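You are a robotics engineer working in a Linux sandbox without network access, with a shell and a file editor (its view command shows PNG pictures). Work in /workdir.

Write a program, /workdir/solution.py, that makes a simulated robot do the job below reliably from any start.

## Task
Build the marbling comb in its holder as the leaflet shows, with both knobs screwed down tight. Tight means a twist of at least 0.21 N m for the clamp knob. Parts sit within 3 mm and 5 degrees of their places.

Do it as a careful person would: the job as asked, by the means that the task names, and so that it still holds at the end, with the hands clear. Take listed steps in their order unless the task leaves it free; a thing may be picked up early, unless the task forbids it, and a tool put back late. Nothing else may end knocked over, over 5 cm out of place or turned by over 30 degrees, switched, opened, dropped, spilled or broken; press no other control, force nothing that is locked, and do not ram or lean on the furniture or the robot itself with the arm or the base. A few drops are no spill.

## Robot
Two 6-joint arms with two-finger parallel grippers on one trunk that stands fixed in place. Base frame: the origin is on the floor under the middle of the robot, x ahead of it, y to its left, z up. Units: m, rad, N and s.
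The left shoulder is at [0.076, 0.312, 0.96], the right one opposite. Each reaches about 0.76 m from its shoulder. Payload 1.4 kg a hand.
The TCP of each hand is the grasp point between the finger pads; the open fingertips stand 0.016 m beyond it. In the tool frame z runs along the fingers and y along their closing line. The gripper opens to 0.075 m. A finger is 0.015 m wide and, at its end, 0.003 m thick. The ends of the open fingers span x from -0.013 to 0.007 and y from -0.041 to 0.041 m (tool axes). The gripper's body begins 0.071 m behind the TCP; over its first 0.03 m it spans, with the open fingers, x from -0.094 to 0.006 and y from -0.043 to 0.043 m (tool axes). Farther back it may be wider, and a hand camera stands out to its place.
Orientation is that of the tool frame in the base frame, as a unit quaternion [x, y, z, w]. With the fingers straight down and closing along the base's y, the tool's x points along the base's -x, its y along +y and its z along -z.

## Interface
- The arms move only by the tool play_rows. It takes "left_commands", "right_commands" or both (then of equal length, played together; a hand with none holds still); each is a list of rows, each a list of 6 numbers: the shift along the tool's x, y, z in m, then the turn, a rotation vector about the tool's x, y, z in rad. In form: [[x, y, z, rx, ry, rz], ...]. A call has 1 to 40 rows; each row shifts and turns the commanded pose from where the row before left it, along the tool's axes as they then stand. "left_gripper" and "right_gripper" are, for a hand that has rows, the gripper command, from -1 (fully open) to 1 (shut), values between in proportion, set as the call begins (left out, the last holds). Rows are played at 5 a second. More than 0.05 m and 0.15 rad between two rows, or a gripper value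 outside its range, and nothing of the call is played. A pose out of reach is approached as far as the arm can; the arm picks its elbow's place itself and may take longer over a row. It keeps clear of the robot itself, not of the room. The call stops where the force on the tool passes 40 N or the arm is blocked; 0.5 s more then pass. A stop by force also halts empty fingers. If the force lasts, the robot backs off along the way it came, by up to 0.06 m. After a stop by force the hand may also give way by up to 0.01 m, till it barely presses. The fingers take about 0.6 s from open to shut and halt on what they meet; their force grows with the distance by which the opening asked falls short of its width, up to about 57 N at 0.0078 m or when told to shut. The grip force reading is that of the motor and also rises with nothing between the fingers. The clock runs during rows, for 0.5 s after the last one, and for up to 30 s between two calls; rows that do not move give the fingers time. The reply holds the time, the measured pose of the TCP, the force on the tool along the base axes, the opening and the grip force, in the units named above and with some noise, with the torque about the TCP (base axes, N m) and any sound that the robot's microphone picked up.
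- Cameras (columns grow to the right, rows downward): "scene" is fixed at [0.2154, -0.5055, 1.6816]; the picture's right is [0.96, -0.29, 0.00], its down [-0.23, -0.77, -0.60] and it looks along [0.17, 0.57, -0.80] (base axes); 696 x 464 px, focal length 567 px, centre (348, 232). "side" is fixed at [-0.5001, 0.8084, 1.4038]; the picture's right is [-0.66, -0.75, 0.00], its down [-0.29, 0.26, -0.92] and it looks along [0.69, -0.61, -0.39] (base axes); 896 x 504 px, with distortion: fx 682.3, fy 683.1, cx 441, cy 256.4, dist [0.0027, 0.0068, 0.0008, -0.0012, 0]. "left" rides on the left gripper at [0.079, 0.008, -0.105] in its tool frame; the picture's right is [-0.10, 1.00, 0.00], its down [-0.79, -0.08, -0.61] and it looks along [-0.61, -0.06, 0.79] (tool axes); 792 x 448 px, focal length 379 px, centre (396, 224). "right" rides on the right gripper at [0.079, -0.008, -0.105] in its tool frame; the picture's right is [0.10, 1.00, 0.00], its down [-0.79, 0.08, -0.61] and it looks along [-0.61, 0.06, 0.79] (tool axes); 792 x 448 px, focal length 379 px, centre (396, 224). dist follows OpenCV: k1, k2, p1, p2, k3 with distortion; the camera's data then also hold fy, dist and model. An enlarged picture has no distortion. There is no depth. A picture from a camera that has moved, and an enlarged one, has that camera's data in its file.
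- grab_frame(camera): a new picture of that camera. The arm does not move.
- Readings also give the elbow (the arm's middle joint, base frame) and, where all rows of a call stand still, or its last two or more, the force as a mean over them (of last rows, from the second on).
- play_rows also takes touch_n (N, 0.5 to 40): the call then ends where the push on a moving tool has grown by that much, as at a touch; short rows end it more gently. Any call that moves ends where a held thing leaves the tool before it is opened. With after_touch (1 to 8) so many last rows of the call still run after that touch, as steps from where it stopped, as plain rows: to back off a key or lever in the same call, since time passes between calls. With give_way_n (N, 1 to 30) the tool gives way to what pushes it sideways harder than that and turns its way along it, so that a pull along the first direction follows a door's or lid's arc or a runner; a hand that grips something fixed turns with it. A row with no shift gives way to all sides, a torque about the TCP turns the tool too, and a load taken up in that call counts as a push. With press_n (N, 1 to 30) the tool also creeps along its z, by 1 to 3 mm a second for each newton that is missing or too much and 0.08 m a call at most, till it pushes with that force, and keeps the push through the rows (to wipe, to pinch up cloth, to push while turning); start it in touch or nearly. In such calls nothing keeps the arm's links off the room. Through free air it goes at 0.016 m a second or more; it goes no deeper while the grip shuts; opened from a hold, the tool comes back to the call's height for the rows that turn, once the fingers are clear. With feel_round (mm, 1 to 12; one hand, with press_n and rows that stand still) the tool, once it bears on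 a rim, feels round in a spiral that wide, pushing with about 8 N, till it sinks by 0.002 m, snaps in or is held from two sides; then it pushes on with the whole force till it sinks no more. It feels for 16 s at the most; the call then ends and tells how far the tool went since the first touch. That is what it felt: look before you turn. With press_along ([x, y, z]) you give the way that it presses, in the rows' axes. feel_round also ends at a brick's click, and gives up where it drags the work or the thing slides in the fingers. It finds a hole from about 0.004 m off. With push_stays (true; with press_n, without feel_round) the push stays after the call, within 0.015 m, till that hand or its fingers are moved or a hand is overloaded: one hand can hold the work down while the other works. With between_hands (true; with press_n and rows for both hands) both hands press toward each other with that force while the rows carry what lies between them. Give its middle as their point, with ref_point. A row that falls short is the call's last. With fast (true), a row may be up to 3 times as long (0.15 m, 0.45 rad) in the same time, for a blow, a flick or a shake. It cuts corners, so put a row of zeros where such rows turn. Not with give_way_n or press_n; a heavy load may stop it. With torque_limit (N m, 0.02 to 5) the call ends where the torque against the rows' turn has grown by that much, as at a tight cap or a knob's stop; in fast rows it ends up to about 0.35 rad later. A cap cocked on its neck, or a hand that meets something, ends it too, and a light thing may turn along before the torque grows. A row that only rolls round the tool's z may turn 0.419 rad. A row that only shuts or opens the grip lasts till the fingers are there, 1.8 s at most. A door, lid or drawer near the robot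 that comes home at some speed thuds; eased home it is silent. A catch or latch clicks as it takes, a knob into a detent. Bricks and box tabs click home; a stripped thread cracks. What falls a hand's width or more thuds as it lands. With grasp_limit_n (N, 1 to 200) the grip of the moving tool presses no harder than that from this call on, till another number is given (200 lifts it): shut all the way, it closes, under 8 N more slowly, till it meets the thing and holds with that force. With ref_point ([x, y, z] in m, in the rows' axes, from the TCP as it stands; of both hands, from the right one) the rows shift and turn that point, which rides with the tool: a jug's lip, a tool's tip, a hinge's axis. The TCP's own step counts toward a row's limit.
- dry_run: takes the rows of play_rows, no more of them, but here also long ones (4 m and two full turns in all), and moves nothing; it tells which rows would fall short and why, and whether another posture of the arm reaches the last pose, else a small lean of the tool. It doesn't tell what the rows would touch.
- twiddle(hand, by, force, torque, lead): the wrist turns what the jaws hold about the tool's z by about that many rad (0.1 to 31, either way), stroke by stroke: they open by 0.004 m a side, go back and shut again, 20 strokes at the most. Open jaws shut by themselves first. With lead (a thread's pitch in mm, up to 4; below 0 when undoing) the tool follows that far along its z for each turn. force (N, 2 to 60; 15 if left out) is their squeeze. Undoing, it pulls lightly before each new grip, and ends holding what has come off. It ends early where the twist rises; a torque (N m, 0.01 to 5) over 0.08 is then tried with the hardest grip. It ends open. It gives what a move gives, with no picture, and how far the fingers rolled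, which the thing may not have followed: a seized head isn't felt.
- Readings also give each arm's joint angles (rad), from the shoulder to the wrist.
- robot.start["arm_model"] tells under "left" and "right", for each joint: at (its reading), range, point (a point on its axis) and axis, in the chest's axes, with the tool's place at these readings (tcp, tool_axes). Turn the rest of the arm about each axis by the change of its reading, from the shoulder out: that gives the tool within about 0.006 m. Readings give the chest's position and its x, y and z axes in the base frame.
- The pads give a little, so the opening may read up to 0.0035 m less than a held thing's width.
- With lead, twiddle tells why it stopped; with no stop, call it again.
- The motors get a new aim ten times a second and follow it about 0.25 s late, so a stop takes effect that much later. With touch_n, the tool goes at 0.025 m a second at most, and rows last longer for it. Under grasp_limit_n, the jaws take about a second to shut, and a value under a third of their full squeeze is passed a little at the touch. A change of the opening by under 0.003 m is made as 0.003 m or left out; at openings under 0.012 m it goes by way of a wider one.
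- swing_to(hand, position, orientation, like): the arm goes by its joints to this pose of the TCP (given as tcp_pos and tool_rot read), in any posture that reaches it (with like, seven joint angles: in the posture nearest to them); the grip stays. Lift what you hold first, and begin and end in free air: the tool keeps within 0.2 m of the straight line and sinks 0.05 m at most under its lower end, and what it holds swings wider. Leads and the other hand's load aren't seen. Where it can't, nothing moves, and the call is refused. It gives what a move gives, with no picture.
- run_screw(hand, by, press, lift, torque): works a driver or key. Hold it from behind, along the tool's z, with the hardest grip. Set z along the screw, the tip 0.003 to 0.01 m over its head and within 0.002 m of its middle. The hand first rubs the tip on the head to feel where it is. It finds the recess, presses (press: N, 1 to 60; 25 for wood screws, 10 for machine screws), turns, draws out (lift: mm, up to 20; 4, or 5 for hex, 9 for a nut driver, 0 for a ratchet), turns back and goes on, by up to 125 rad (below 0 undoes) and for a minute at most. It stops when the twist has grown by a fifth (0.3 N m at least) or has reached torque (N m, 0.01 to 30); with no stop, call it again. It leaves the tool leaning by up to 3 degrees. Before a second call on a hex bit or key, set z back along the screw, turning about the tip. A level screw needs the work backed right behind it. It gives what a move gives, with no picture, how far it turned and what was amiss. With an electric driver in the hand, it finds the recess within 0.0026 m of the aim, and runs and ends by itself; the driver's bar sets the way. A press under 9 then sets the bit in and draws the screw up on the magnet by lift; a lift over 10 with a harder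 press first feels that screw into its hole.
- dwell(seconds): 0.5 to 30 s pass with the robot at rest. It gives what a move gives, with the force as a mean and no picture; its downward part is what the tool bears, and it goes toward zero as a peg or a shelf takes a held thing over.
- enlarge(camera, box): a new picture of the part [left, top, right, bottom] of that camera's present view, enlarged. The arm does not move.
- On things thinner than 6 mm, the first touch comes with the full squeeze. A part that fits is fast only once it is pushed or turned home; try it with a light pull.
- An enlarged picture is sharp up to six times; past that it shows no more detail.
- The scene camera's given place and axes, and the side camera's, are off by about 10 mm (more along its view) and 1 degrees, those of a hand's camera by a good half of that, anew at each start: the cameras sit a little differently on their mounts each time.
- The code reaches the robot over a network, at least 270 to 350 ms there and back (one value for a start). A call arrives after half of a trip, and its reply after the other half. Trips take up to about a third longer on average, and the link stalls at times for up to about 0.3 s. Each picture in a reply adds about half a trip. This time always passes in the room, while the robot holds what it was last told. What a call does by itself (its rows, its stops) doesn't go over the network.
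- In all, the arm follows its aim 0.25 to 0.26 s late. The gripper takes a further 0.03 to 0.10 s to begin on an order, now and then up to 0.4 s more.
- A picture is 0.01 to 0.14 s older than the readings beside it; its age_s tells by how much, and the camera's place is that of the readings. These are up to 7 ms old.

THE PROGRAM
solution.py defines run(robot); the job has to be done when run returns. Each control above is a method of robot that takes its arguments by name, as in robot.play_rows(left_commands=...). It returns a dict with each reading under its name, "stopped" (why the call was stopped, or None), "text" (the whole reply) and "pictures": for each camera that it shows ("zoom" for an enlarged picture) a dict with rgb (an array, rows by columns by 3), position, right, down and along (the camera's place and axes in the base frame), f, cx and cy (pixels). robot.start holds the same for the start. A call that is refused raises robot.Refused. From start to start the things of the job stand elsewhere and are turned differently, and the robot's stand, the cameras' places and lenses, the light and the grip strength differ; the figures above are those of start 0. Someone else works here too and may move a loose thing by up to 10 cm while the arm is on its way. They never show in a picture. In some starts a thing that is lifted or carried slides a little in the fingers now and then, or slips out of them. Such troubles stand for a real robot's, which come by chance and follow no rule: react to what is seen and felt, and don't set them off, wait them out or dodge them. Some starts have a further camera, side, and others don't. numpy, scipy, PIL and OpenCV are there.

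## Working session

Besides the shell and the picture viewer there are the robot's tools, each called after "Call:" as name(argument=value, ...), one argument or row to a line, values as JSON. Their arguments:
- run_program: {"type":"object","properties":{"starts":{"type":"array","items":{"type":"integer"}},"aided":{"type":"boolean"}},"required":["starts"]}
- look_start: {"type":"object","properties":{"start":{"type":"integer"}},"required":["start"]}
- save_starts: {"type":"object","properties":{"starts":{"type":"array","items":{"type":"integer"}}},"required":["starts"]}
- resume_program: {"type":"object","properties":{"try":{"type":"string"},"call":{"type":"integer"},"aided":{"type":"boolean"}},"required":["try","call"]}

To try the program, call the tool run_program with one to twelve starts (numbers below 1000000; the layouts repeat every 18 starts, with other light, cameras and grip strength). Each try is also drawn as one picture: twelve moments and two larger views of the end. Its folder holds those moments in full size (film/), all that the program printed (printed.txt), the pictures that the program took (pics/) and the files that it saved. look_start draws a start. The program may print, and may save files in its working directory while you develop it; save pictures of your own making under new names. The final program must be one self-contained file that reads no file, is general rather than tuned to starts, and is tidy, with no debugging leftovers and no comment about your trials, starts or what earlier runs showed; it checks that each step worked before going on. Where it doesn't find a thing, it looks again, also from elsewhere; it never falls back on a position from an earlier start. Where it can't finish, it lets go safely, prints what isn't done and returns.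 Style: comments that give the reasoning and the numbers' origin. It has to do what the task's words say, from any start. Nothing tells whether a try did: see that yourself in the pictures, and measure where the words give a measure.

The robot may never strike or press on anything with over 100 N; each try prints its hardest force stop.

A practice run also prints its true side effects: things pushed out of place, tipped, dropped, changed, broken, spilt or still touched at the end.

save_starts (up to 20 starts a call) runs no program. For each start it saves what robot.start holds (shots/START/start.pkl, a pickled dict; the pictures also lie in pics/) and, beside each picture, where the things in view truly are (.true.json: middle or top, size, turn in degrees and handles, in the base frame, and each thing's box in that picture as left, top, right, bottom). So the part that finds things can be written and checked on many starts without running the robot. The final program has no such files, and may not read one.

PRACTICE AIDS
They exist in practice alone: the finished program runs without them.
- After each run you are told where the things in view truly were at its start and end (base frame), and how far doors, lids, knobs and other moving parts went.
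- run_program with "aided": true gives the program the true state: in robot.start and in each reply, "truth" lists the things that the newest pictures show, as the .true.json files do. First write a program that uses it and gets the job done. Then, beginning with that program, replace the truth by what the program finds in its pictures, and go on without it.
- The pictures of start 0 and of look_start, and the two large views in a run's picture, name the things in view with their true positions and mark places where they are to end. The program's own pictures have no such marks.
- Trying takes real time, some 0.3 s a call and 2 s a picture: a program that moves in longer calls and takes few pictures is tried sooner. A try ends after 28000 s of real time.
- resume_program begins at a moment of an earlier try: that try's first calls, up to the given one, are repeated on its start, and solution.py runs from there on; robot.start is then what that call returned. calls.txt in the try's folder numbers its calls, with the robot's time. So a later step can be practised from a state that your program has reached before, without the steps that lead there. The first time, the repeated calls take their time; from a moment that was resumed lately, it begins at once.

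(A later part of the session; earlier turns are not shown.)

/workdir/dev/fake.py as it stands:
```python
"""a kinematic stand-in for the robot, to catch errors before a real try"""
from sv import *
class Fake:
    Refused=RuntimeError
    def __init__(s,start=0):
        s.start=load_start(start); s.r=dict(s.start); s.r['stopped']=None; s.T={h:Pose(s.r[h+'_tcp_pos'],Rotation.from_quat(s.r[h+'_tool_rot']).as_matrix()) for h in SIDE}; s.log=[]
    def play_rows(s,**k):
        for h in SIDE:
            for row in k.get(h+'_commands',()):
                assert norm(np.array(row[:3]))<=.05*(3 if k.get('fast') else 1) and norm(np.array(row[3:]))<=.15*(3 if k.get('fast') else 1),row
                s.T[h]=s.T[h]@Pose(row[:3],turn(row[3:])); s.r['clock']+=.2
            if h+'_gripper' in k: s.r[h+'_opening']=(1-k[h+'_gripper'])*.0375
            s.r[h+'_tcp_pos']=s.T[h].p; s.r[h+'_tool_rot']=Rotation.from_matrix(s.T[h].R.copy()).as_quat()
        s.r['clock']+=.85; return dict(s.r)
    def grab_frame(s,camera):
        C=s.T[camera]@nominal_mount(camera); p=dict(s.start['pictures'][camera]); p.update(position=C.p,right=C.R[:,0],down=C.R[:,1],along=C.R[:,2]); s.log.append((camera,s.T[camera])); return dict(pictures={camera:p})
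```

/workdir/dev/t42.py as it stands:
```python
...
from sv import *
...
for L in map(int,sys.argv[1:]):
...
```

```bash
cd /workdir; head -c 29000 src/60_building.py
```

```text
# ---------------------------------------------------------------- fitting the parts

RELEASE = 11 * MM  # a pin or peg is let go this far above its seat, where the fingers are well clear of the bar
CORK_TOP = HEAD + CORK_THICKNESS
CLAMP_TOP = CORK_TOP + CLAMP_THICKNESS
# Each part's place in the pin bar's frame, in the leaflet's order, each row from right to left.
PLACES = ([(shape, (x, y, HEAD / 2)) for shape, holes in ((THICK, THICK_HOLES), (THIN, THIN_HOLES), (PEG, PEG_HOLES)) for x, y, _ in holes]
          + [(CORK, (0, 0, CORK_TOP)), (CLAMP, (0, 0, CLAMP_TOP))] + [(KNOB, (0, s * STUD_Y, CLAMP_TOP + 12)) for s in (-1, 1)])
FLAT = np.pi / 4  # from one flat of a knob to the next
TIGHT = 0.45  # N m
LIGHT_GRIP, FIRM_GRIP = 10, 35  # N


class Builder(Fetcher):
    """Fits the parts. The soft joints make each small move half a millimetre wrong, so all fits end by touch.

    A place is a thing at the pose where it belongs; it is in `fitted` once the part is there.
    """

    def fetch_for(self, place, goals, lift):
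        """Gets the small part that is due, from the right, into a hand. Returns the arm and the best of the goal poses."""
        parts = sorted((thing for thing in self.loose if thing.shape is place.shape), key=lambda thing: thing.pose.p[1])
        onward = self.fitting(self.find(place.shape), goals, lift)
        parts = [part for part in parts if part.pose.p[1] < parts[0].pose.p[1] + 0.15]
        arm = self.fetch(max(parts, key=lambda part: (self.plan(part, onward, 0) or [0])[0]), onward)
        score, tools = self.rate(arm, arm.load.pose[None], goals, 1.0, np.array([arm.width + PLAY - 2 * MM]), lift)
        if score[0] == 0:
            raise Trouble(f"a {place.shape.name} sits badly in the fingers")
        return arm, tools[0] @ arm.load.pose

    def sight_bar(self, views, bar, point, others):
        """The pin bar's pose as the views show it round a point, with the heads that sit in it."""
        heads = [Rod(t.shape.head / MM, (0, HEAD - 0.8), (self.holder.pose.inv @ t.pose.p)[:2] / MM, step=1.5)
                 for t in self.fitted if t.shape in (THICK, THIN, PEG)]
        strips = [t.at(bar @ self.holder.pose.inv @ t.pose) for t in self.fitted if t.shape in THICKNESS]
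        comb = Thing(Shape("comb", BAR.solids + heads), bar)
        fit = locate(views, comb, [1.2 * MM] * 3 + [0.2 * DEG] * 3, others + strips, point, tries=5)
        note("bar", round(fit.share, 2), fit.count, ((fit.pose @ (bar.inv @ point) - point) / MM).round(1), (fit.pose.minus(bar)[3:] / DEG).round(1))  # DEV
        for view in views:  # DEV
            keep(view, *others, Thing(BAR, fit.pose))  # DEV
        return fit.pose if fit.share > 0.65 and fit.count >= 20 else bar

    def sight_part(self, arm, bar, spread):
        """Measures the held pin, peg or knob and the bar under it in one picture. Returns the bar's pose."""
        arm.check_load()
        tip = arm.load.shape.tip
        view = arm.look(arm.held().pose @ (0.6 * tip), 0.15)
        held = arm.held()
        for doubt in (spread, 2.5, 5):  # it may have slid in the fingers
            fit = locate([view], held, doubt * in_own_axes(held.pose, [1.3, 0.8, 1.3, 0.8, 2.5, 0]), [Thing(BAR, bar + -2.5 * MM * UP)], by_colour=False)
            note("in hand", round(fit.share, 2), fit.count, (turn_vector((held.pose.inv @ fit.pose).R) / DEG).round(1), "tip", ((held.pose.inv @ fit.pose @ tip - tip) / MM).round(1))  # DEV
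            if fit.share > 0.76:
                arm.load.pose, held.pose = arm.pose.inv @ fit.pose, fit.pose
                return self.sight_bar([view], bar, held.pose @ tip, [held])
        keep(view, held.at(fit.pose))  # DEV
        raise Trouble(f"a {held.shape.name} is not in the hand as it should be")

    def sight_strip(self, arm, bar, spread):
        """Measures the held strip and the bar under it with the other hand's camera. Returns the bar's pose."""
        arm.check_load()
        views = self.stud_views(self.other(arm))
        held, hand = arm.held(), Thing(HAND, arm.pose)
        for doubt in (spread, 3, 5):
            fit = locate(views, held, doubt * in_own_axes(held.pose, [1.5, 1.5, 0.7, 0.4, 0.7, 0.7]), [hand], by_colour=False, tries=6)
            note("in hand", round(fit.share, 2), fit.count, ((held.pose.inv @ fit.pose).minus(Pose()) / UNITS).round(1))  # DEV
            if fit.share > 0.72:
                arm.load.pose, held.pose = arm.pose.inv @ fit.pose, fit.pose
                break
        return self.sight_bar(views, bar, bar.p, [held, hand])

    def stud_views(self, arm):
        return [arm.look(stud - 0.012 * UP, 0.17) for stud in self.holder.pose @ STUD_TOPS]

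    def confirm(self, place, views):
        """Checks that a part which has been let go has dropped into its place."""
        fit = locate(views, place, [MM, MM, 3 * MM, 0.5 * DEG, DEG, 0.2 * DEG], self.things(), by_colour=place.shape not in THICKNESS, tries=3)
        note("seated", place.shape.name, round(fit.share, 2), fit.count, (fit.pose.minus(place.pose) / UNITS).round(1))  # DEV
        for view in views:  # DEV
            keep(view, place.at(fit.pose))  # DEV
        if fit.share < 0.7 or norm(fit.pose.p - place.pose.p) > 2.5 * MM:
            raise Trouble(f"a {place.shape.name} does not seem to sit in its place")
        self.fitted.append(place)

    # ------------------------------------------------------------ pins and pegs

    def insert(self, place):
        """Sets a pin or peg into its hole in the bar."""
        if place in self.fitted:
            return
        bar, length = self.holder.pose, norm(place.shape.tip) - HEAD / 2 * MM
        hole = bar.inv @ place.pose.p * [1, 1, 0]
        arm, goal = self.fetch_for(place, level(place.pose.p + RELEASE * UP, HEADINGS), length - 5 * MM)
        pin = arm.load

        def tool(height):  # with the tip that far over the hole
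            return bar @ level(hole + height * UP - pin.shape.tip, goal.yaw - bar.yaw) @ pin.pose.inv

        def tip():
            return bar.inv @ arm.held().pose @ pin.shape.tip - hole

        self.go(arm, tool(8 * MM), hold=2)
        for _ in range(5):
            bar = self.sight_part(arm, bar, 1)
            for _ in range(3):
                arm.settle(tool(2.5 * MM), pin.pose @ pin.shape.tip, (0.5 * MM, 1.5 * MM), 5)
                bar = self.sight_part(arm, bar, 0.7)
                note("off", (tip() / MM).round(1))  # DEV
                if norm(tip()[:2]) < 0.7 * MM:
                    break
            arm.line(arm.aim_for(tool(-8 * MM)), pace=0.07, hold=1)
            note("in", (tip() / MM).round(1))  # DEV
            if -4.5 * MM < tip()[2] < -2.5 * MM:  # the point rubs on the rim
                arm.line(arm.aim + -4 * MM * UP, pace=0.07, hold=1)
            for _ in range(3):
                if tip()[2] < -4.5 * MM:
                    break
                # The tip stands on the bar, which tells its range from the camera. Draw it across the hole.
                bar = self.sight_part(arm, bar, 1)
                sight = bar.inv @ (arm.pose @ arm.mount.p) - hole - tip()
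                miss = tip() - sight * np.clip(tip()[2] / sight[2], -0.02, 0.02)
                arm.line(arm.aim + bar.R @ (-(miss + 1.5 * MM * unit(miss)) * [1, 1, 0]), pace=0.02, hold=2)
                note("drawn", (miss / MM).round(1), (tip() / MM).round(1))  # DEV
            if tip()[2] < -4.5 * MM:
                bar = self.sight_part(arm, bar, 1)  # the pin may as well have tipped in the fingers
                note("seen", (tip() / MM).round(1))  # DEV
                if tip()[2] < -3 * MM and norm(tip()[:2]) < 3 * MM:
                    break
            arm.line(arm.command(tool(7 * MM)), pace=0.2, hold=2)
        else:
            raise Trouble(f"a {pin.shape.name} does not enter its hole")
        arm.line(arm.aim_for(tool(RELEASE - length)), pace=0.15, hold=1, touch_n=15)
        note("down", (tip() / MM).round(1))  # DEV
        self.let_go(arm, 0.025)
        self.confirm(place, [arm.look(place.pose.p, 0.1)])

    # ------------------------------------------------------------ strips

    def lower_over(self, arm, studs, over, depth, sight):
        """Lowers the held part over studs till they are `depth` deep in it.

        `over` is its pose in the bar's frame with the underside level with their tops; `sight` measures it and the bar.
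        """
        part, bar, holes = arm.load, self.holder.pose, over.inv @ studs
        turns = np.arange(1, 40) * np.pi / 4
        spiral = 3.3 * MM * np.sin(turns / 10)[:, None] * about(2, turns)[..., 0]  # out and back in, five times round

        def tool(height):
            return bar @ (over + height * UP) @ part.pose.inv

        def offsets():
            return bar.inv @ arm.held().pose @ holes - studs

        for _ in range(5):
            bar = sight(arm, bar, 1.5)
            for _ in range(3):
                arm.settle(tool(3 * MM), part.pose @ holes.mean(0), (0.5 * MM, 1.5 * MM), 4)
                bar = sight(arm, bar, 0.7)
                note("off", (offsets() / MM).round(1).tolist())  # DEV
                if norm(offsets()[:, :2]).max() < 0.8 * MM:
                    break
            arm.line(arm.aim_for(tool(-9 * MM)), pace=0.07, hold=1)
            for rub in range(3):
                if rub:
                    arm.play(arm.aim + spiral, hold=1)
                bar = sight(arm, bar, 1)
                note("on", rub, (offsets() / MM).round(1).tolist(), arm.force)  # DEV
                if offsets()[:, 2].max() < -depth and norm(offsets()[:, :2]).max() < 3 * MM:
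                    return
            arm.line(arm.command(tool(8 * MM)), pace=0.2, hold=2)
        raise Trouble(f"a {part.shape.name} does not go over its stud")

    def fetch_strip(self, strip, goal):
        """Gets a strip into a hand that can bring it to the goal. Returns the arm.

        No arm reaches the holder with a hand that points down, as it must to take a strip off the rack.
        So the other hand takes it over, by its faces.
        """
        edges, faces = GRIPS[strip.shape], FACE_GRIPS[strip.shape]
        scores = {}
        for giver in self.arms.values():  # the taker's camera must point away from the giver, not to block its view
            fit = faces.fit * (SIDE[giver.side] * faces.poses.R[:, 1, 2] < 0)
            scores[giver] = self.rate(self.other(giver), faces.poses, goal[None], fit[:, None], faces.width + PLAY, 0.015, [strip])[0]

        def pairs(giver, holds):
            return scores[giver] * (SIDE[giver.side] * (holds.inv.p[..., 1, None] - faces.poses.inv.p[:, 1]) > HANDS_APART)

        onward = np.array([pairs(arm, edges.poses).max(1) * edges.firm for arm in scores])
        if strip.shape is CORK and (self.plan(strip, onward, 0) or [0])[0] < 0.15:  # the clamp bar lies too close to it
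            self.put_away(self.fetch(self.find(CLAMP), self.movable(self.find(CLAMP))))
        giver = self.fetch(strip, onward)
        best = pairs(giver, giver.load.pose).argmax()
        note("face", faces.poses.inv.p[best] / MM, round(bearing(faces.poses.inv.R[best][:, 2]) / DEG), faces.poses.inv.R[best][2, 1].round(), scores[giver][best].round(2))  # DEV
        return self.hand_over(giver, faces.poses[best], faces.width[best])

    def lay(self, place):
        """Lays a strip over the studs, while the other hand's camera watches."""
        if place in self.fitted:
            return
        bar, over = self.holder.pose, Pose((STUD_HEIGHT * MM + THICKNESS[place.shape]) * UP)
        arm = self.fetch_strip(self.find(place.shape), bar @ over + -7 * MM * UP)
        helper = self.other(arm)
        self.go(arm, bar @ over @ arm.load.pose.inv + 10 * MM * UP, pace=0.6, hold=2)
        self.at_work.add(helper)
        points = bar @ (STUD_TOPS[:, None] + np.array([(-4, 0, -15), (0, 0, 25), (-22, 40, 25), (22, -40, 25)]) * MM).reshape(-1, 3)
        self.go(helper, self.viewpoint(helper, points, 0.0), 0.0, hold=2)
        self.lower_over(arm, STUD_TOPS, over, 3 * MM, self.sight_strip)
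        # The strip rides down on the lower finger, and the arm springs up by some 4 mm when rid of the clamp bar.
        arm.play([], arm.width + (24 if place.shape is CLAMP else 16) * MM, hold=4)
        arm.load = None
        arm.line(arm.aim @ Pose(-0.055 * UP), pace=0.3, hold=1)
        self.confirm(place, self.stud_views(helper))
        self.park(helper)

    # ------------------------------------------------------------ knobs

    def bring_knobs_near(self):
        """Sets far knobs down within easy reach, while the clamp bar is still there to rake them."""
        for knob in [thing for thing in self.loose if thing.shape is KNOB]:
            onward = self.movable(knob)
            if norm((knob.pose.p - self.nearest(knob).base)[:2]) > 0.56 or (self.plan(knob, onward, 0) or [0])[0] < 0.5:
                self.put_away(self.fetch(knob, onward))

    def screw_on(self, place):
        """Sets a knob on its stud, over which it drops by 6 mm before its thread bites, and screws it down."""
        stud = STUD_TOPS[norm(self.holder.pose @ STUD_TOPS - place.pose.p).argmin()]
        if place not in self.fitted:
            arm, goal = self.fetch_for(place, level(self.holder.pose @ (stud - KNOB.tip - 5 * MM * UP), HEADINGS), 0.015)
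            self.go(arm, (goal + 13 * MM * UP) @ arm.load.pose.inv, hold=2)
            self.lower_over(arm, stud[None], self.holder.pose.inv @ goal + 5 * MM * UP, 4 * MM, self.sight_part)
            place.pose = level(np.r_[place.pose.p[:2], arm.held().pose.p[2]], arm.held().pose.yaw)
            self.let_go(arm)
            self.fitted.append(place)
            checkpoint(self, f"on{int(stud[1] > 0)}")  # DEV
        self.tighten(place)

    def turning_room(self, knob):
        """The arm and grip with which a hand swings farthest round a knob on its stud, and its least and greatest heading."""
        options = []
        for arm, tilt in itertools.product(self.arms.values(), np.arange(35, 81, 5) * DEG):
            grip = Pose(7 * MM * UP, hand_turn(0, tilt).T) @ Pose(-3 * MM * UP)  # a little high, for the fingers to clear the clamp bar
            headings = bearing(knob.pose.p - arm.base) + np.arange(-100, 101, 5) * DEG
            tools = level(knob.pose.p, headings) @ grip.inv
            free = np.minimum(arm.leeway(tools + -7 * MM * UP), arm.leeway(tools + 12 * MM * UP)) > 0.07
            if free.any():
                low = tools[free] + (self.holder.pose.p[2] + (CLAMP_TOP + 12) * MM - knob.pose.p[2]) * UP
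                free[free] = self.clearance(arm, low, 0.042, [knob]) > 2 * MM
            for run in np.split(np.arange(len(free)), np.flatnonzero(np.diff(free)) + 1):
                first, last = headings[run[[0, -1]]]
                if free[run[0]] and last - first > FLAT:
                    flats = int((last - first - 0.01) / FLAT)
                    spare = (last - first - flats * FLAT) / 2
                    worth = flats + min(spare, 0.1) - 0.3 * abs(tilt - 45 * DEG)
                    options.append((worth, arm, grip, first + 0.7 * spare, last - 0.7 * spare))
        if not options:
            raise Trouble("no hand can turn a knob")
        return max(options, key=lambda option: option[0])[1:]

    def sight_knob(self, arm, knob):
        """Measures how high a knob stands on its stud and how it is turned."""
        view, others = arm.look(knob.pose.p, 0.15), self.things([knob])
        fits = [locate([view], knob.at(knob.pose @ level((0, 0, 0), yaw)), [MM, MM, 2 * MM, DEG, DEG, 6 * DEG], others, by_colour=False, tries=4)
                for yaw in (0, FLAT / 2)]
        fit = max(fits, key=lambda fit: fit.score)
        note("knob", round(fit.share, 2), fit.count, (self.holder.pose.inv @ fit.pose.p / MM).round(1), round(wrap(fit.pose.yaw - knob.pose.yaw, FLAT) / DEG, 1))  # DEV
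        keep(view, knob.at(fit.pose))  # DEV
        if fit.share < 0.7:
            raise Trouble("a knob is not seen on its stud")
        knob.pose = level(np.r_[knob.pose.p[:2], fit.pose.p[2]], fit.pose.yaw)

    def tighten(self, knob):
        """Screws a knob down. The hand is tilted, so it can't roll: it swings round the stud, stroke by stroke."""
        arm, grip, least, most = self.turning_room(knob)
        note("ROOM", arm.side, round(np.arccos(-grip.R[2, 2]) / DEG), round(least / DEG), round(most / DEG))  # DEV

        def tool(heading):
            return level(knob.pose.p, heading) @ grip.inv

        def arc(first, last, drop=0.0):
            return [arm.command(tool(heading) + -drop * UP) for heading in np.linspace(first, last, int(abs(last - first) / 0.13) + 2)]

        def heading():
            return (arm.pose @ grip).yaw

        self.go(arm, tool((least + most) / 2) + 12 * MM * UP, 0.042, hold=2)
        self.sight_knob(arm, knob)
        for stroke in range(60):
            first = most - (most - knob.pose.yaw) % FLAT
            arm.play([arm.aim] * 3 + arc(heading(), first), 0.042, hold=2)
            if stroke % 6 == 5:
                self.sight_knob(arm, knob)
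            arm.settle(tool(first), grip.p, (1.5 * MM, 2 * MM), 2)
            self.grasp(arm, KNOB, 0.031, LIGHT_GRIP)
            stopped = arm.play(arc(first, least, 1.5 * MM), hold=2, torque_limit=0.12)
            note("stroke", stroke, round((first - heading()) / DEG, 1), round((heading() - least) / DEG, 1), round(arm.opening / MM, 1), arm.force, arm.torque, stopped)  # DEV
            if stopped or arm.torque[2] > 0.15 or heading() - least > 4 * DEG:
                checkpoint(self, f"snug{int(knob.pose.p[1] > self.holder.pose.p[1])}")  # DEV
                arm.play([], 0.0, hold=3, grasp_limit_n=FIRM_GRIP)
                aim = heading()
                while aim > least and arm.torque[2] < TIGHT:
                    aim -= 1.5 * DEG
                    arm.play([arm.command(tool(aim))], hold=3)
                    note("twist", round((first - heading()) / DEG, 1), round((heading() - aim) / DEG, 1), round(arm.opening / MM, 1), arm.force, arm.torque)  # DEV
                if arm.torque[2] >= TIGHT and OVER[0] and knob.pose.p[1] > self.holder.pose.p[1]:  # DEV
                    for _ in range(16):  # DEV
                        aim -= 1.5 * DEG; arm.play([arm.command(tool(aim))], hold=3)  # DEV
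                        note("over", round((first - heading()) / DEG, 1), round((heading() - aim) / DEG, 1), round(arm.opening / MM, 1), arm.force, arm.torque)  # DEV
                        if arm.torque[2] > OVER[0] or aim < least - 5 * DEG: break  # DEV
                    break  # DEV
                if arm.torque[2] >= TIGHT:
                    break
            knob.pose = level(knob.pose.p, heading())
        else:
            raise Trouble("a knob does not come tight")
        knob.pose = level(knob.pose.p, heading())
        arm.play([arm.command(tool(heading()))], hold=2)
        arm.play([], 0.042, hold=3)
        arm.rise(0.012, hold=1)
        self.sight_knob(arm, knob)
        arm.rise(0.02)
        if (self.holder.pose.inv @ knob.pose.p)[2] > (CLAMP_TOP + 12 + 3) * MM:
            raise Trouble("a knob has jammed above the clamp bar")

    # ------------------------------------------------------------ when a step has not worked

    def press(self, point, depth):
        """Presses a point down with the tips of the closed fingers."""
        arm = min(self.arms.values(), key=lambda arm: norm(point - arm.base))
        heading, tilt = grid(np.arange(-40, 41, 20), np.arange(20, 71, 10)).T * DEG
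        tools = Pose(point + 4 * MM * UP, hand_turn(bearing(point - arm.base) + heading, tilt)) @ Pose(np.array([-6, 0, -15]) * MM)
        score = self.reach(arm, tools, 0.03) * self.room(arm, tools, np.zeros(len(tilt)), 0.03) * (1 - 0.2 * tilt)
        self.descend(arm, tools[score.argmax()], 0.0)
        arm.shift(-(depth + 0.012) * UP, pace=0.2, hold=1, touch_n=8)
        arm.line(arm.command(tools[score.argmax()] + 0.02 * UP), pace=0.4)

    def review(self, place):
        """Looks whether a part has got to its place after all, and presses it home if it stands high."""
        self.fitted = [thing for thing in self.fitted if thing is not place]
        tops = grid([0], (-110, 110), [0]) * MM if place.shape in THICKNESS else HEAD / 2 * MM * UP[None]
        for _ in range(3):
            seen = place.at(place.pose)
            try:
                self.inspect(self.nearest(place), seen, high=True)
            except Trouble:
                return
            errors = seen.pose @ tops - place.pose @ tops
            if norm(errors[:, :2]).max() > 4 * MM or errors[:, 2].min() < -7 * MM:
                return
            if place.shape is KNOB:
                place.pose = level(np.r_[place.pose.p[:2], seen.pose.p[2]], seen.pose.yaw)
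            if place.shape is KNOB or errors[:, 2].max() < 2.5 * MM:
                self.fitted.append(place)
                return
            self.press((seen.pose @ tops)[errors[:, 2].argmax()], errors[:, 2].max())
        raise Trouble(f"a {place.shape.name} does not go home")

    def empty_hands(self):
        """Draws the hands up from where they are and sets down what they hold."""
        for arm in sorted(self.at_work, key=lambda arm: arm.load is not None):
            with contextlib.suppress(Trouble):
                arm.check_load()
            if not arm.load and arm.reply[arm.side + "_grip_force"] > 3:
                arm.play([], arm.opening + PLAY, hold=3)
            arm.rise(0.055, pace=0.3, hold=1)
            if arm.load:
                self.put_away(arm)
            elif len(self.at_work) > 1:
                self.park(arm)

    def recover(self, place=None):
        """Empties the hands and finds anew where everything is."""
        spots = [(arm, arm.pose.p * [1, 1, 0] + self.table * UP) for arm in self.at_work]
        self.empty_hands()
        if place:
            self.review(place)
        if self.leaflet and place not in self.fitted:
            views = [view for arm, spot_ in spots for view in self.sweep(arm, 2, spot_)]
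            for arm in sorted(self.arms.values(), key=lambda arm: arm not in self.at_work):
                views += self.sweep(arm, 4)
            self.find_things(views)

    def persist(self, step, *place):
        """Does a step, and after a trouble looks round and does it again. Returns whether it has worked."""
        for attempt in range(6):
            try:
                if attempt:
                    self.recover(*place)
                step(*place)
                return True
            except (Trouble, ValueError) as trouble:  # the latter from a fit or a plan that has nothing to go by
                note("TROUBLE", trouble, "/".join(f"{f.name}:{f.lineno}" for f in __import__("traceback").extract_tb(trouble.__traceback__)))  # DEV
                print(f"Trouble: {trouble}.")
        return False

    # ------------------------------------------------------------ the job

    def get_ready(self):
        if not self.leaflet:
            self.find_things(self.survey())

    def build(self):
        """Builds the comb. Returns the names of the parts that are not fitted."""
        ready = self.persist(self.get_ready)
        checkpoint(self, "survey")  # DEV
        for done, (shape, at) in enumerate(PLACES):
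            if done < FIRST[0]: continue  # DEV
            note("STEP", done, shape.name, max(arm.reply["clock"] for arm in self.arms.values()), round(_time.process_time()))  # DEV
            step = self.screw_on if shape is KNOB else self.lay if shape in THICKNESS else self.insert
            if ready and shape is CORK:
                self.persist(self.bring_knobs_near)
                checkpoint(self, "near")  # DEV
            if not (ready and self.persist(step, Thing(shape, self.holder.pose @ Pose(np.array(at) * MM)))):
                note("GIVEN UP", done); print("GIVEN UP", done); self.persist(self.recover)  # DEV
                if shape not in THICKNESS: continue  # DEV
                return [shape.name for shape, _ in PLACES[done:]]
            checkpoint(self, f"done{done}")  # DEV
        return []

    def withdraw(self):
        """Leaves both hands empty and clear of the work."""
        for _ in range(3):
            with contextlib.suppress(Trouble, ValueError):
                self.empty_hands()
                for arm in list(self.at_work):
                    self.park(arm)
                return
        for arm in self.at_work:
            if arm.load:  # with no place found for it, it is lowered till it rests
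                arm.rise(self.table - arm.pose.p[2], touch_n=6)
                self.let_go(arm, 0.06)
```

```bash
cd /workdir; cat dev/t42.py; cat dev/ed.py; cat dev/sv.py; cat dev/all.sh; grep -n "\.rgb\|layer(\|sample(" src/* dev/dry.py dev/fake.py
```

```text
import resource,time
from sv import *
print('import',rss())
for L in map(int,sys.argv[1:]):
    b,V=bench(L); print('views',len(V),rss()); t=time.process_time(); w=time.time()
    b.find_things(V); print('found',len(b.loose),rss(),round(time.process_time()-t),round(time.time()-w))
def sub(f,a,b,n=1):
    f='/workdir/src/'+f; s=open(f).read(); assert s.count(a)>=1,(f,a); open(f,'w').write(s.replace(a,b) if n==0 else s.replace(a,b,n))
def between(f,a,b,new):
    f='/workdir/src/'+f; s=open(f).read(); i=s.index(a); j=s.index(b,i) if b else len(s); open(f,'w').write(s[:i]+new+s[j:])
from common import *
import sys,time
from sol import *
def mkview(rgb,pose,f=379.3,cx=396,cy=224,white=None):
    return View(dict(rgb=rgb,f=f,cx=cx,cy=cy,right=[1,0,0],down=[0,1,0],along=[0,0,1],position=[0,0,0]),pose,white)
def survey(s):
    d=pickle.load(open(glob.glob(f'/workdir/runs/00[89]_start{s}/survey.pkl')[0],'rb')); V=[]
    for r in d['views']:
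        v=mkview(r['rgb'],Pose(r['p'],r['R'])); v.covered=np.unpackbits(r['covered']).reshape(448,792)>0; v.side=r['side']; V.append(v)
    return level(d['x'][:3],d['x'][3]),V
def top(V,z,x0=0.25,x1=0.85,y0=-0.55,y1=0.55,res=0.002):
    xs=np.arange(x1,x0,-res); ys=np.arange(y1,y0,-res); X=grid(xs,ys,[z]); C=[]; W=[]
    for v in V:
        uv=v.project(X); ok=v.shows(uv); c=v.sample('rgb',uv)/v.white*190; d=X-v.pose.p
        C.append(c); W.append(ok*(np.abs(d[:,2])/norm(d))**8/norm(d)**2)
    C=np.array(C); W=np.array(W); W=(W/(W.max(0)+1e-12))**6
    return np.clip((C*W[...,None]).sum(0)/(W.sum(0)[:,None]+1e-9),0,255).astype(np.uint8).reshape(len(xs),len(ys),3)
def dots(v,things,scale=1,others=(),im=None):
    im=cv2.resize(np.clip((v.rgb/255.)**.75*255,0,255).astype(np.uint8),None,fx=scale,fy=scale,interpolation=cv2.INTER_CUBIC) if im is None else im
    for t in things:
        P,T=outline(v,t,others)
        for uv in v.project(t.pose@P): cv2.circle(im,tuple(int(round(x)) for x in ((uv+0.5)*scale-0.5)*8),5,(0,255,0),-1,cv2.LINE_AA,3)
    return im
def crop(v,things,X,w,size=(390,300)):
    k=size[0]/(v.f*w/norm(X-v.pose.p)); c=v.project(X); M=np.array([[k,0,size[0]/2-k*c[0]],[0,k,size[1]/2-k*c[1]]])
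    im=cv2.warpAffine(np.clip((v.rgb/255.)**.7*255,0,255).astype(np.uint8),M,size,flags=cv2.INTER_CUBIC)
    for t in things:
        P,T=outline(v,t)
        for uv in v.project(t.pose@P): cv2.circle(im,tuple(int(round(x)) for x in (M@np.r_[uv,1])*8),6,(0,255,0),-1,cv2.LINE_AA,3)
    return im
def zooms(path):
    d=pickle.load(open(path,'rb')); V=[]
    for r in d['views']:
        v=mkview(r['rgb'],Pose(r['p'],r['R']),r['f'],*(r['c']+.5),white=r['white']); h,w=r['rgb'].shape[:2]; v.covered=np.unpackbits(r['covered'])[:h*w].reshape(h,w)>0; v.side=r['side']; V.append(v)
    return level(d['x'][:3],d['x'][3]),V
def shapefit(views,make,x0,sig,pose,spread,reaches=(10,6,4,3,3),others=(),free=0.0006):
    """make(x)->solids ; joint fit of shape, pose and a small per-view image shift"""
    x=np.array(x0,float); n=len(x); sig=np.array(sig,float); spread=np.array(spread,float); y=np.zeros(6); sh=np.zeros((len(views),2))
    def P(y): return pose.turned(y[3:],pose.p)+y[:3]
    for reach in reaches:
        th=Thing(Shape('',make(x)),P(y)); rows=[]
        for k,v in enumerate(views):
            eye=th.pose.inv@v.pose.p; sl=max(1,v.f/379/2.5)
            def pts(x): return [np.concatenate(c) for c in zip(*[e for s in make(x) for e in s.edges(eye)])]
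            p,t=pts(x); W=th.pose@p; seen=v.shows(v.project(W),3)&~th.hides(v.pose.p,W,-0.3*MM)
            for o in others: seen&=~o.hides(v.pose.p,W)
            if seen.sum()<10: continue
            c0=v.centre.copy(); v.centre=c0+sh[k]
            nrm,pl,st=find_edges(v,W[seen],t[seen]@th.pose.R.T,reach*sl); f0=(v.project(W[seen])*nrm).sum(1); J=np.zeros((seen.sum(),n+6+2*len(views)))
            for i in range(n):
                for e in (1e-4,-1e-4):
                    q=pts(x+e*np.eye(n)[i])[0]
                    if len(q)==len(p): J[:,i]=((v.project(th.pose@q[seen])*nrm).sum(1)-f0)/e; break
            for i in range(6): J[:,n+i]=((v.project(P(y+1e-6*np.eye(6)[i])@p[seen])*nrm).sum(1)-f0)/1e-6
            J[:,n+6+2*k:n+8+2*k]=nrm; v.centre=c0
            rows.append((J/sl,(pl-f0[:,None])/sl,st))
        J,G,S=map(np.concatenate,zip(*rows)); d=np.zeros(J.shape[1])
        s=np.r_[sig,spread,np.repeat([free*v.f/norm(v.pose.p-pose.p) for v in views],2)]; cur=np.r_[x-x0,y,sh.ravel()]
        for it in range(1,8):
            w_=max(.8,reach*.6**it); g=G-(J@d)[:,None]; W=np.minimum(S/12,1)/(1+(g/w_)**2)**2; pk=np.arange(len(g)),W.argmax(1)
            A=J.T*W[pk]/w_**2; d+=np.linalg.solve(A@J+np.diag(s**-2.),A@g[pk]-(cur+d)/s**2)
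        x+=d[:n]; y+=d[n:n+6]; sh+=d[n+6:].reshape(-1,2)
    print('share',round(np.mean((np.abs(g[pk])<1.2)&(S[pk]>0)),2),'x',x.round(2),'p',P(y).p,'rot',(turn_vector(P(y).R)/DEG).round(1))
    return Thing(Shape('',make(x)),P(y)),sh
def replay(run):
    """all hand views of a run, as recorded (pose by the calibration of that moment)"""
    recs=pickle.load(open(run+'/views.pkl','rb')); fs=[f for f in sorted(glob.glob(run+'/pics/*.png'),key=lambda f:int(f.split('/')[-1].split('_')[0])) if not f.split('/')[-1].startswith('000') and 'scene' not in f and 'side' not in f]
    assert len(fs)>=len(recs),(len(fs),len(recs))
    class L:
        def __len__(s): return len(recs)
        def __getitem__(s,i):
            r=recs[i]; v=View(load_pic(fs[i]),Pose(r['p'],r['R']),r['white']); v.side,v.angles,v.opening=r['side'],r['angles'],r['opening']
            v.mount=Pose(*r['mount']) if 'mount' in r else nominal_mount(v.side)
            v.covered=finger_cover(v,v.mount,v.opening); return v
    return L()
class _R: start=load_start(0)
def bench(layout):
    """a Bench as after the survey of that layout, and its views"""
    path=sorted(glob.glob(f'/workdir/runs/01[1-3]_start{layout+18}/survey.pkl'))[-1]; H,V=zooms(path); d=pickle.load(open(path,'rb'))
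    b=Bench(_R); b.calibration.holder=H
    for h,(o,p,R,w) in d['arms'].items(): a=b.arms[h]; a.offsets,a.mount,a.white=o,Pose(p,R),w
    b.x=d['x']; return b,V
LAYOUTS=[k for k in range(18) if glob.glob(f'/workdir/runs/01[1-3]_start{k+18}/survey.pkl')]
def work(layout):
    """a Work with the things found (cached), and the survey's views"""
    b,V=bench(layout); b.__class__=globals().get('Builder',Handler); S={x.name:x for x in (THICK,THIN,PEG,KNOB,CORK,CLAMP,BLOCK,RACK,LEAFLET)}
    T=[Thing(S[n],Pose(p,R)) for n,p,R in pickle.load(open(f'/workdir/v/things{layout}.pkl','rb'))]
    b.loose,b.leaflet=T[:-1],T[-1]; return b,V
SHAPES={x.name:x for x in list(globals().values()) if isinstance(x,Shape)}
def sheet(run,picks=None,n=3,out='/workdir/v/k.png',scale=.8,over=True):
    """the kept views of a run with their fitted things drawn in"""
    if not run.startswith('/'): run=glob.glob(f'/workdir/runs/{run.replace("_","_start")}')[0]
    K=pickle.load(open(run+'/kept.pkl','rb')); L=replay(run); ims=[]
    K=K if picks is None else K[picks] if isinstance(picks,slice) else [k for k in K if k[0] in picks]
    for i,ts in K:
        v=L[i]; T=[Thing(SHAPES[a],Pose(p,R)) for a,p,R in ts if a in SHAPES]
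        im=dots(v,T if over else [],scale*792/v.size[0])[::-1,::-1].copy(); cv2.putText(im,str(i),(5,20),0,.7,(255,0,255),2); ims.append(im)
    montage(ims,n,out); return [k[0] for k in K]
def kept(run,i):
    run=glob.glob(f'/workdir/runs/{run.replace("_","_start")}')[0]; K=pickle.load(open(run+'/kept.pkl','rb'))
    return replay(run)[i],[Thing(SHAPES[a],Pose(p,R)) for j,ts in K if j==i for a,p,R in ts]
class _Rob:
    Refused=RuntimeError; calls=0
    def __init__(s): s.start=load_start(0)
    def dwell(s,**k): return dict(load_start(0))
def state(run,name):
    """the Builder at a checkpoint of a run (arms read as in start 0), and all its views"""
    r=glob.glob(f'/workdir/runs/{run.replace("_","_start")}')[0]; b=restore(Builder,_Rob(),pickle.load(open(f'{r}/state_{name}.pkl','rb')))
    for a in b.arms.values(): a.read=a.aim
    return b,replay(r)
#!/bin/bash
cd /workdir/dev; (OMP_NUM_THREADS=1 python $1 0 1 2 3 4 5 6 7 8 > o1.txt 2>&1 &  OMP_NUM_THREADS=1 python $1 9 10 11 12 13 14 15 16 17 > o2.txt 2>&1; wait); cat o1.txt o2.txt
src/05_dev.py:17:    _pickle.dump(dict(views=[dict(side=v.side, p=v.pose.p, R=v.pose.R, f=v.f, c=v.centre, white=v.white, covered=_np.packbits(v.covered), rgb=v.rgb) for v in views], **more), open(name, 'wb'))  # DEV
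src/20_vision.py:8:        self.rgb, self.f = picture["rgb"], picture["f"]
src/20_vision.py:10:        self.size = np.array(self.rgb.shape[1::-1])
src/20_vision.py:13:        self.covered = np.zeros(self.rgb.shape[:2], bool)
src/20_vision.py:19:        pixels = self.rgb[:self.size[1] * 6 // 10:4, ::4].reshape(-1, 3) + 4.0
src/20_vision.py:42:    def layer(self, name):
src/20_vision.py:46:                image = cv2.GaussianBlur(self.rgb.astype(np.float32), (0, 0), 0.7)
src/20_vision.py:48:                red, green, blue = np.moveaxis(np.log((self.layer("rgb") + 4) / self.white), -1, 0)
src/20_vision.py:51:                dx, dy = (cv2.Sobel(np.sqrt(self.layer("rgb")), -1, *order) for order in ((1, 0), (0, 1)))
src/20_vision.py:56:                image = 1 - self.layer(name[4:])
src/20_vision.py:59:                image = np.exp(-0.5 * (((self.layer("tint") - tint) / spread) ** 2).sum(-1) ** 2 / 4)
src/20_vision.py:63:    def sample(self, name, pixels):
src/20_vision.py:64:        image, flat = self.layer(name), np.asarray(pixels, np.float32).reshape(-1, 2)
src/20_vision.py:88:    colours = sum(view.sample("rgb", scan + k * along[:, None]) for k in (-1, 0, 1)) / 3
src/20_vision.py:163:        total = total + np.where(view.shows(pixels), view.sample(colour, pixels), unseen).mean(-1)
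src/20_vision.py:194:            total += ((view.sample("edges", pixels) * ways).sum(-1).clip(0) * view.shows(pixels)).mean(-1) / len(probes)
src/20_vision.py:228:                               for image in (mask, view.layer(colour)))
src/30_arm.py:258:            steps = [view.sample("tint", pixels + outward) - view.sample("tint", pixels - outward) for view in views]
src/40_bench.py:297:                before, here, after = (view.sample("tint", pixels + k * step)[:, 2] for k in (-1, 0, 1))
src/40_bench.py:298:                sharp = view.shows(pixels, 5) & (norm(points - view.pose.p) < 0.33) & (view.sample("wood", pixels) > 0.3)
```

```bash
cd /workdir; cat dev/dry.py dev/fake.py; cat build.py
```

```text
"""whole job on a kinematic stand-in, with beliefs taken as true"""
from sv import *
import sol,traceback,os
def dry(L,first=0,last=99,verbose=False,hook=None):
    b,V=work(L); out=[]; st=dict(clock=0,calls=0,strokes=0,worst=(1,''),lee=(1,''),ctx='',looks=0)
    class Rob:
        class Refused(Exception): pass
        def play_rows(s,**k):
            h=[h for h in SIDE if h+'_commands' in k][0]; a=b.arms[h]; rows=np.array(k[h+'_commands']); r=dict(a.reply)
            assert len(rows)<=40 and norm(rows[:,:3]).max()<=.05 and norm(rows[:,3:]).max()<=.15,rows
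            T=a.read; P=[]
            for row in rows: T=T@Pose(row[:3],turn(row[3:])); P.append(T)
            P=Pose([p.p for p in P],[p.R for p in P]); q=inverse(h,P); true=forward(h,q+a.offsets)
            if h+'_gripper' in k: r[h+'_opening']=(1-k[h+'_gripper'])*.0375
            who=[f.name for f in traceback.extract_stack() if f.name not in('play','line','swing','shift','play_rows')][-2:]
            lee=a.leeway(true).min(); st['lee']=min(st['lee'],(round(float(lee),2),who,st['ctx']))
            if 'grasp' not in who:
                gap=b.clearance(a,true,max(r[h+'_opening'],a.width if a.load else 0)).min(); st['worst']=min(st['worst'],(round(float(gap),4),who,st['ctx']))
                if gap<0.001 and verbose: print('GAP',round(gap/MM,1),who,st['ctx'])
            r[h+'_tcp_pos']=T.p; r[h+'_tool_rot']=Rotation.from_matrix(T.R.copy()).as_quat(); r['stopped']=None; r['text']=''
            st['clock']+=.2*len(rows)+.9; st['calls']+=1; r['clock']=st['clock']
            if 'torque_limit' in k:
                st['strokes']+=1
                if st['strokes']%3==0: r['stopped']='torque'; T=P[0]; r[h+'_tcp_pos']=T.p; r[h+'_tool_rot']=Rotation.from_matrix(T.R.copy()).as_quat()
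            r[h+'_torque']=[0,0,1.0 if 'tighten' in who and st['strokes'] and st['strokes']%3==0 and len(rows)==4 else 0]
            return r
    for a in b.arms.values():
        a.robot=Rob(); a.read=a.aim=a.command(spot(a.side,0.28,0.43,0.98,10,12)); a.opening=0.0
        a.reply=dict(a.reply,**{a.side+'_opening':0.0})
    def look(a,at=None,width=None): st['clock']+=.6; st['looks']+=1; v=a.foresee(); v.number=0; return v
    def grasp(s,arm,shape,width,squeeze): arm.play([],width-.5*MM,hold=3); arm.width=arm.opening
    def inspect(s,arm,thing,near=None,opening=0.0,strayed=0.0,high=False):
        if strayed:
            thing.pose=Pose(st['end'],about(2,RANDOM.uniform(-1,1))@thing.pose.R)
        real(s,arm,thing,near,opening,strayed,high)
    def stroke(s,*a,**k):
        r=realstroke(s,*a,**k)
        if r: st['end']=r.end
        return r
    def note(*a):
        if a[0]=='STEP': st['ctx']=f'{a[1]}'
        if verbose and a[0] in('viewpoint','PLAN','STROKE','ROOM','STEP','TROUBLE','face','meeting'): print(*a)
        if a[0]=='PLAN' and (a[3]<.5 or a[-1] is not None): out.append(f'{st["ctx"]}:{a[1][:5]}{a[2][0]}{a[3]}'+('>' if a[-1] is not None else ''))
        if a[0]=='STROKE': out.append(f'~{a[1][0]}{a[2]}')
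        if a[0]=='ROOM': out.append(f'T{a[2]}:{a[4]-a[3]}')
        if a[0]=='TROUBLE':
            out.append(f'!!{st["ctx"]} {a[1]} '+'/'.join(f.name for f in traceback.extract_tb(a[1].__traceback__)[1:])); st['b']=b
            if os.environ.get('STOP'): pickle.dump(dict(arms={h:(x.read,x.aim,x.opening,x.load and (x.load.shape.name,x.load.pose),x.width) for h,x in b.arms.items()},loose=[(t.shape.name,t.pose) for t in b.loose],fitted=[(t.shape.name,t.pose) for t in b.fitted],at_work=[x.side for x in b.at_work]),open(f'/workdir/v/stop{L}.pkl','wb')); raise SystemError
    real,realstroke=Handler.inspect,Fetcher.stroke
    sol.note=note; sol.keep=lambda *a:0; sol.checkpoint=lambda *a:0; Arm.look=look; Builder.grasp=grasp; Builder.inspect=inspect; Builder.stroke=stroke
    sol.locate=lambda views,thing,*a,**k:Fit(thing.pose,1.,100,1.,None); sol.colour_match=lambda v,p,*a,**k:np.ones(p.p.shape[:-1]) if p.p.ndim>1 else 1.0; sol.anneal=lambda f,s,*a,**k:(np.zeros(len(s)),0)
    b.survey=lambda:0; b.find_things=lambda v:0; sol.FIRST[0]=first
    places=list(PLACES0)
    for shape,at in places[:first]:
        b.loose.remove(b.find(shape)); b.fitted.append(Thing(shape,b.holder.pose@Pose(np.array(at)*MM)))
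    sol.PLACES=places[:last]; t0=time.time()
    if hook: hook(b,st)
    try: left=b.build(); b.withdraw()
    except SystemError: left='stopped'
    except Exception: left=traceback.format_exc()[-700:]
    print(L,left or 'ok',f'{st["clock"]:.0f}s {st["calls"]}c {st["looks"]}v cpu{time.time()-t0:.0f}',' '.join(out),'GAP',st['worst'],'LEE',st['lee'],flush=True)
    return b
PLACES0=list(PLACES)
if __name__=='__main__':
    import os
    sol.print=lambda *a:0
    for L in map(int,sys.argv[1:]): dry(L,int(os.environ.get('F',0)),int(os.environ.get('T',99)),bool(os.environ.get('VV')))

def reload(L):
    b,V=work(L); d=pickle.load(open(f'/workdir/v/stop{L}.pkl','rb')); S={x.name:x for x in vars(sol).values() if isinstance(x,Shape)}; T=lambda t:t and Thing(S[t[0]],t[1])
    for h,(r,aim,o,l,w) in d['arms'].items(): a=b.arms[h]; a.read,a.aim,a.opening,a.load,a.width=r,aim,o,T(l),w
    b.loose=list(map(T,d['loose'])); b.fitted=list(map(T,d['fitted'])); b.at_work={b.arms[h] for h in d['at_work']}
    return b
"""a kinematic stand-in for the robot, to catch errors before a real try"""
from sv import *
class Fake:
    Refused=RuntimeError
    def __init__(s,start=0):
        s.start=load_start(start); s.r=dict(s.start); s.r['stopped']=None; s.T={h:Pose(s.r[h+'_tcp_pos'],Rotation.from_quat(s.r[h+'_tool_rot']).as_matrix()) for h in SIDE}; s.log=[]
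    def play_rows(s,**k):
        for h in SIDE:
            for row in k.get(h+'_commands',()):
                assert norm(np.array(row[:3]))<=.05*(3 if k.get('fast') else 1) and norm(np.array(row[3:]))<=.15*(3 if k.get('fast') else 1),row
                s.T[h]=s.T[h]@Pose(row[:3],turn(row[3:])); s.r['clock']+=.2
            if h+'_gripper' in k: s.r[h+'_opening']=(1-k[h+'_gripper'])*.0375
            s.r[h+'_tcp_pos']=s.T[h].p; s.r[h+'_tool_rot']=Rotation.from_matrix(s.T[h].R.copy()).as_quat()
        s.r['clock']+=.85; return dict(s.r)
    def grab_frame(s,camera):
        C=s.T[camera]@nominal_mount(camera); p=dict(s.start['pictures'][camera]); p.update(position=C.p,right=C.R[:,0],down=C.R[:,1],along=C.R[:,2]); s.log.append((camera,s.T[camera])); return dict(pictures={camera:p})
"""build.py [extra.py] -> solution.py and dev/sol.py ; build.py final -> stripped"""
import sys, glob
files=sorted(glob.glob('/workdir/src/[0-9]*.py'))
args=sys.argv[1:]
text=''.join(open(f).read() for f in files)
open('/workdir/dev/sol.py','w').write(text)
if args==['final']:
    text=''.join(l for l in text.splitlines(True) if not l.rstrip().endswith('# DEV'))
elif args==['lib']: sys.exit()
else:
    import base64,pickle
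    for a in args:
        if a.endswith('.pkl'): text+=f'\nSTATE=_pickle.loads(__import__("base64").b64decode({base64.b64encode(open(a,"rb").read())!r}))\n'; print('resume at call',pickle.load(open(a,'rb'))['calls'])
        else: text+='\n'+open(a).read()
open('/workdir/solution.py','w').write(text)
```

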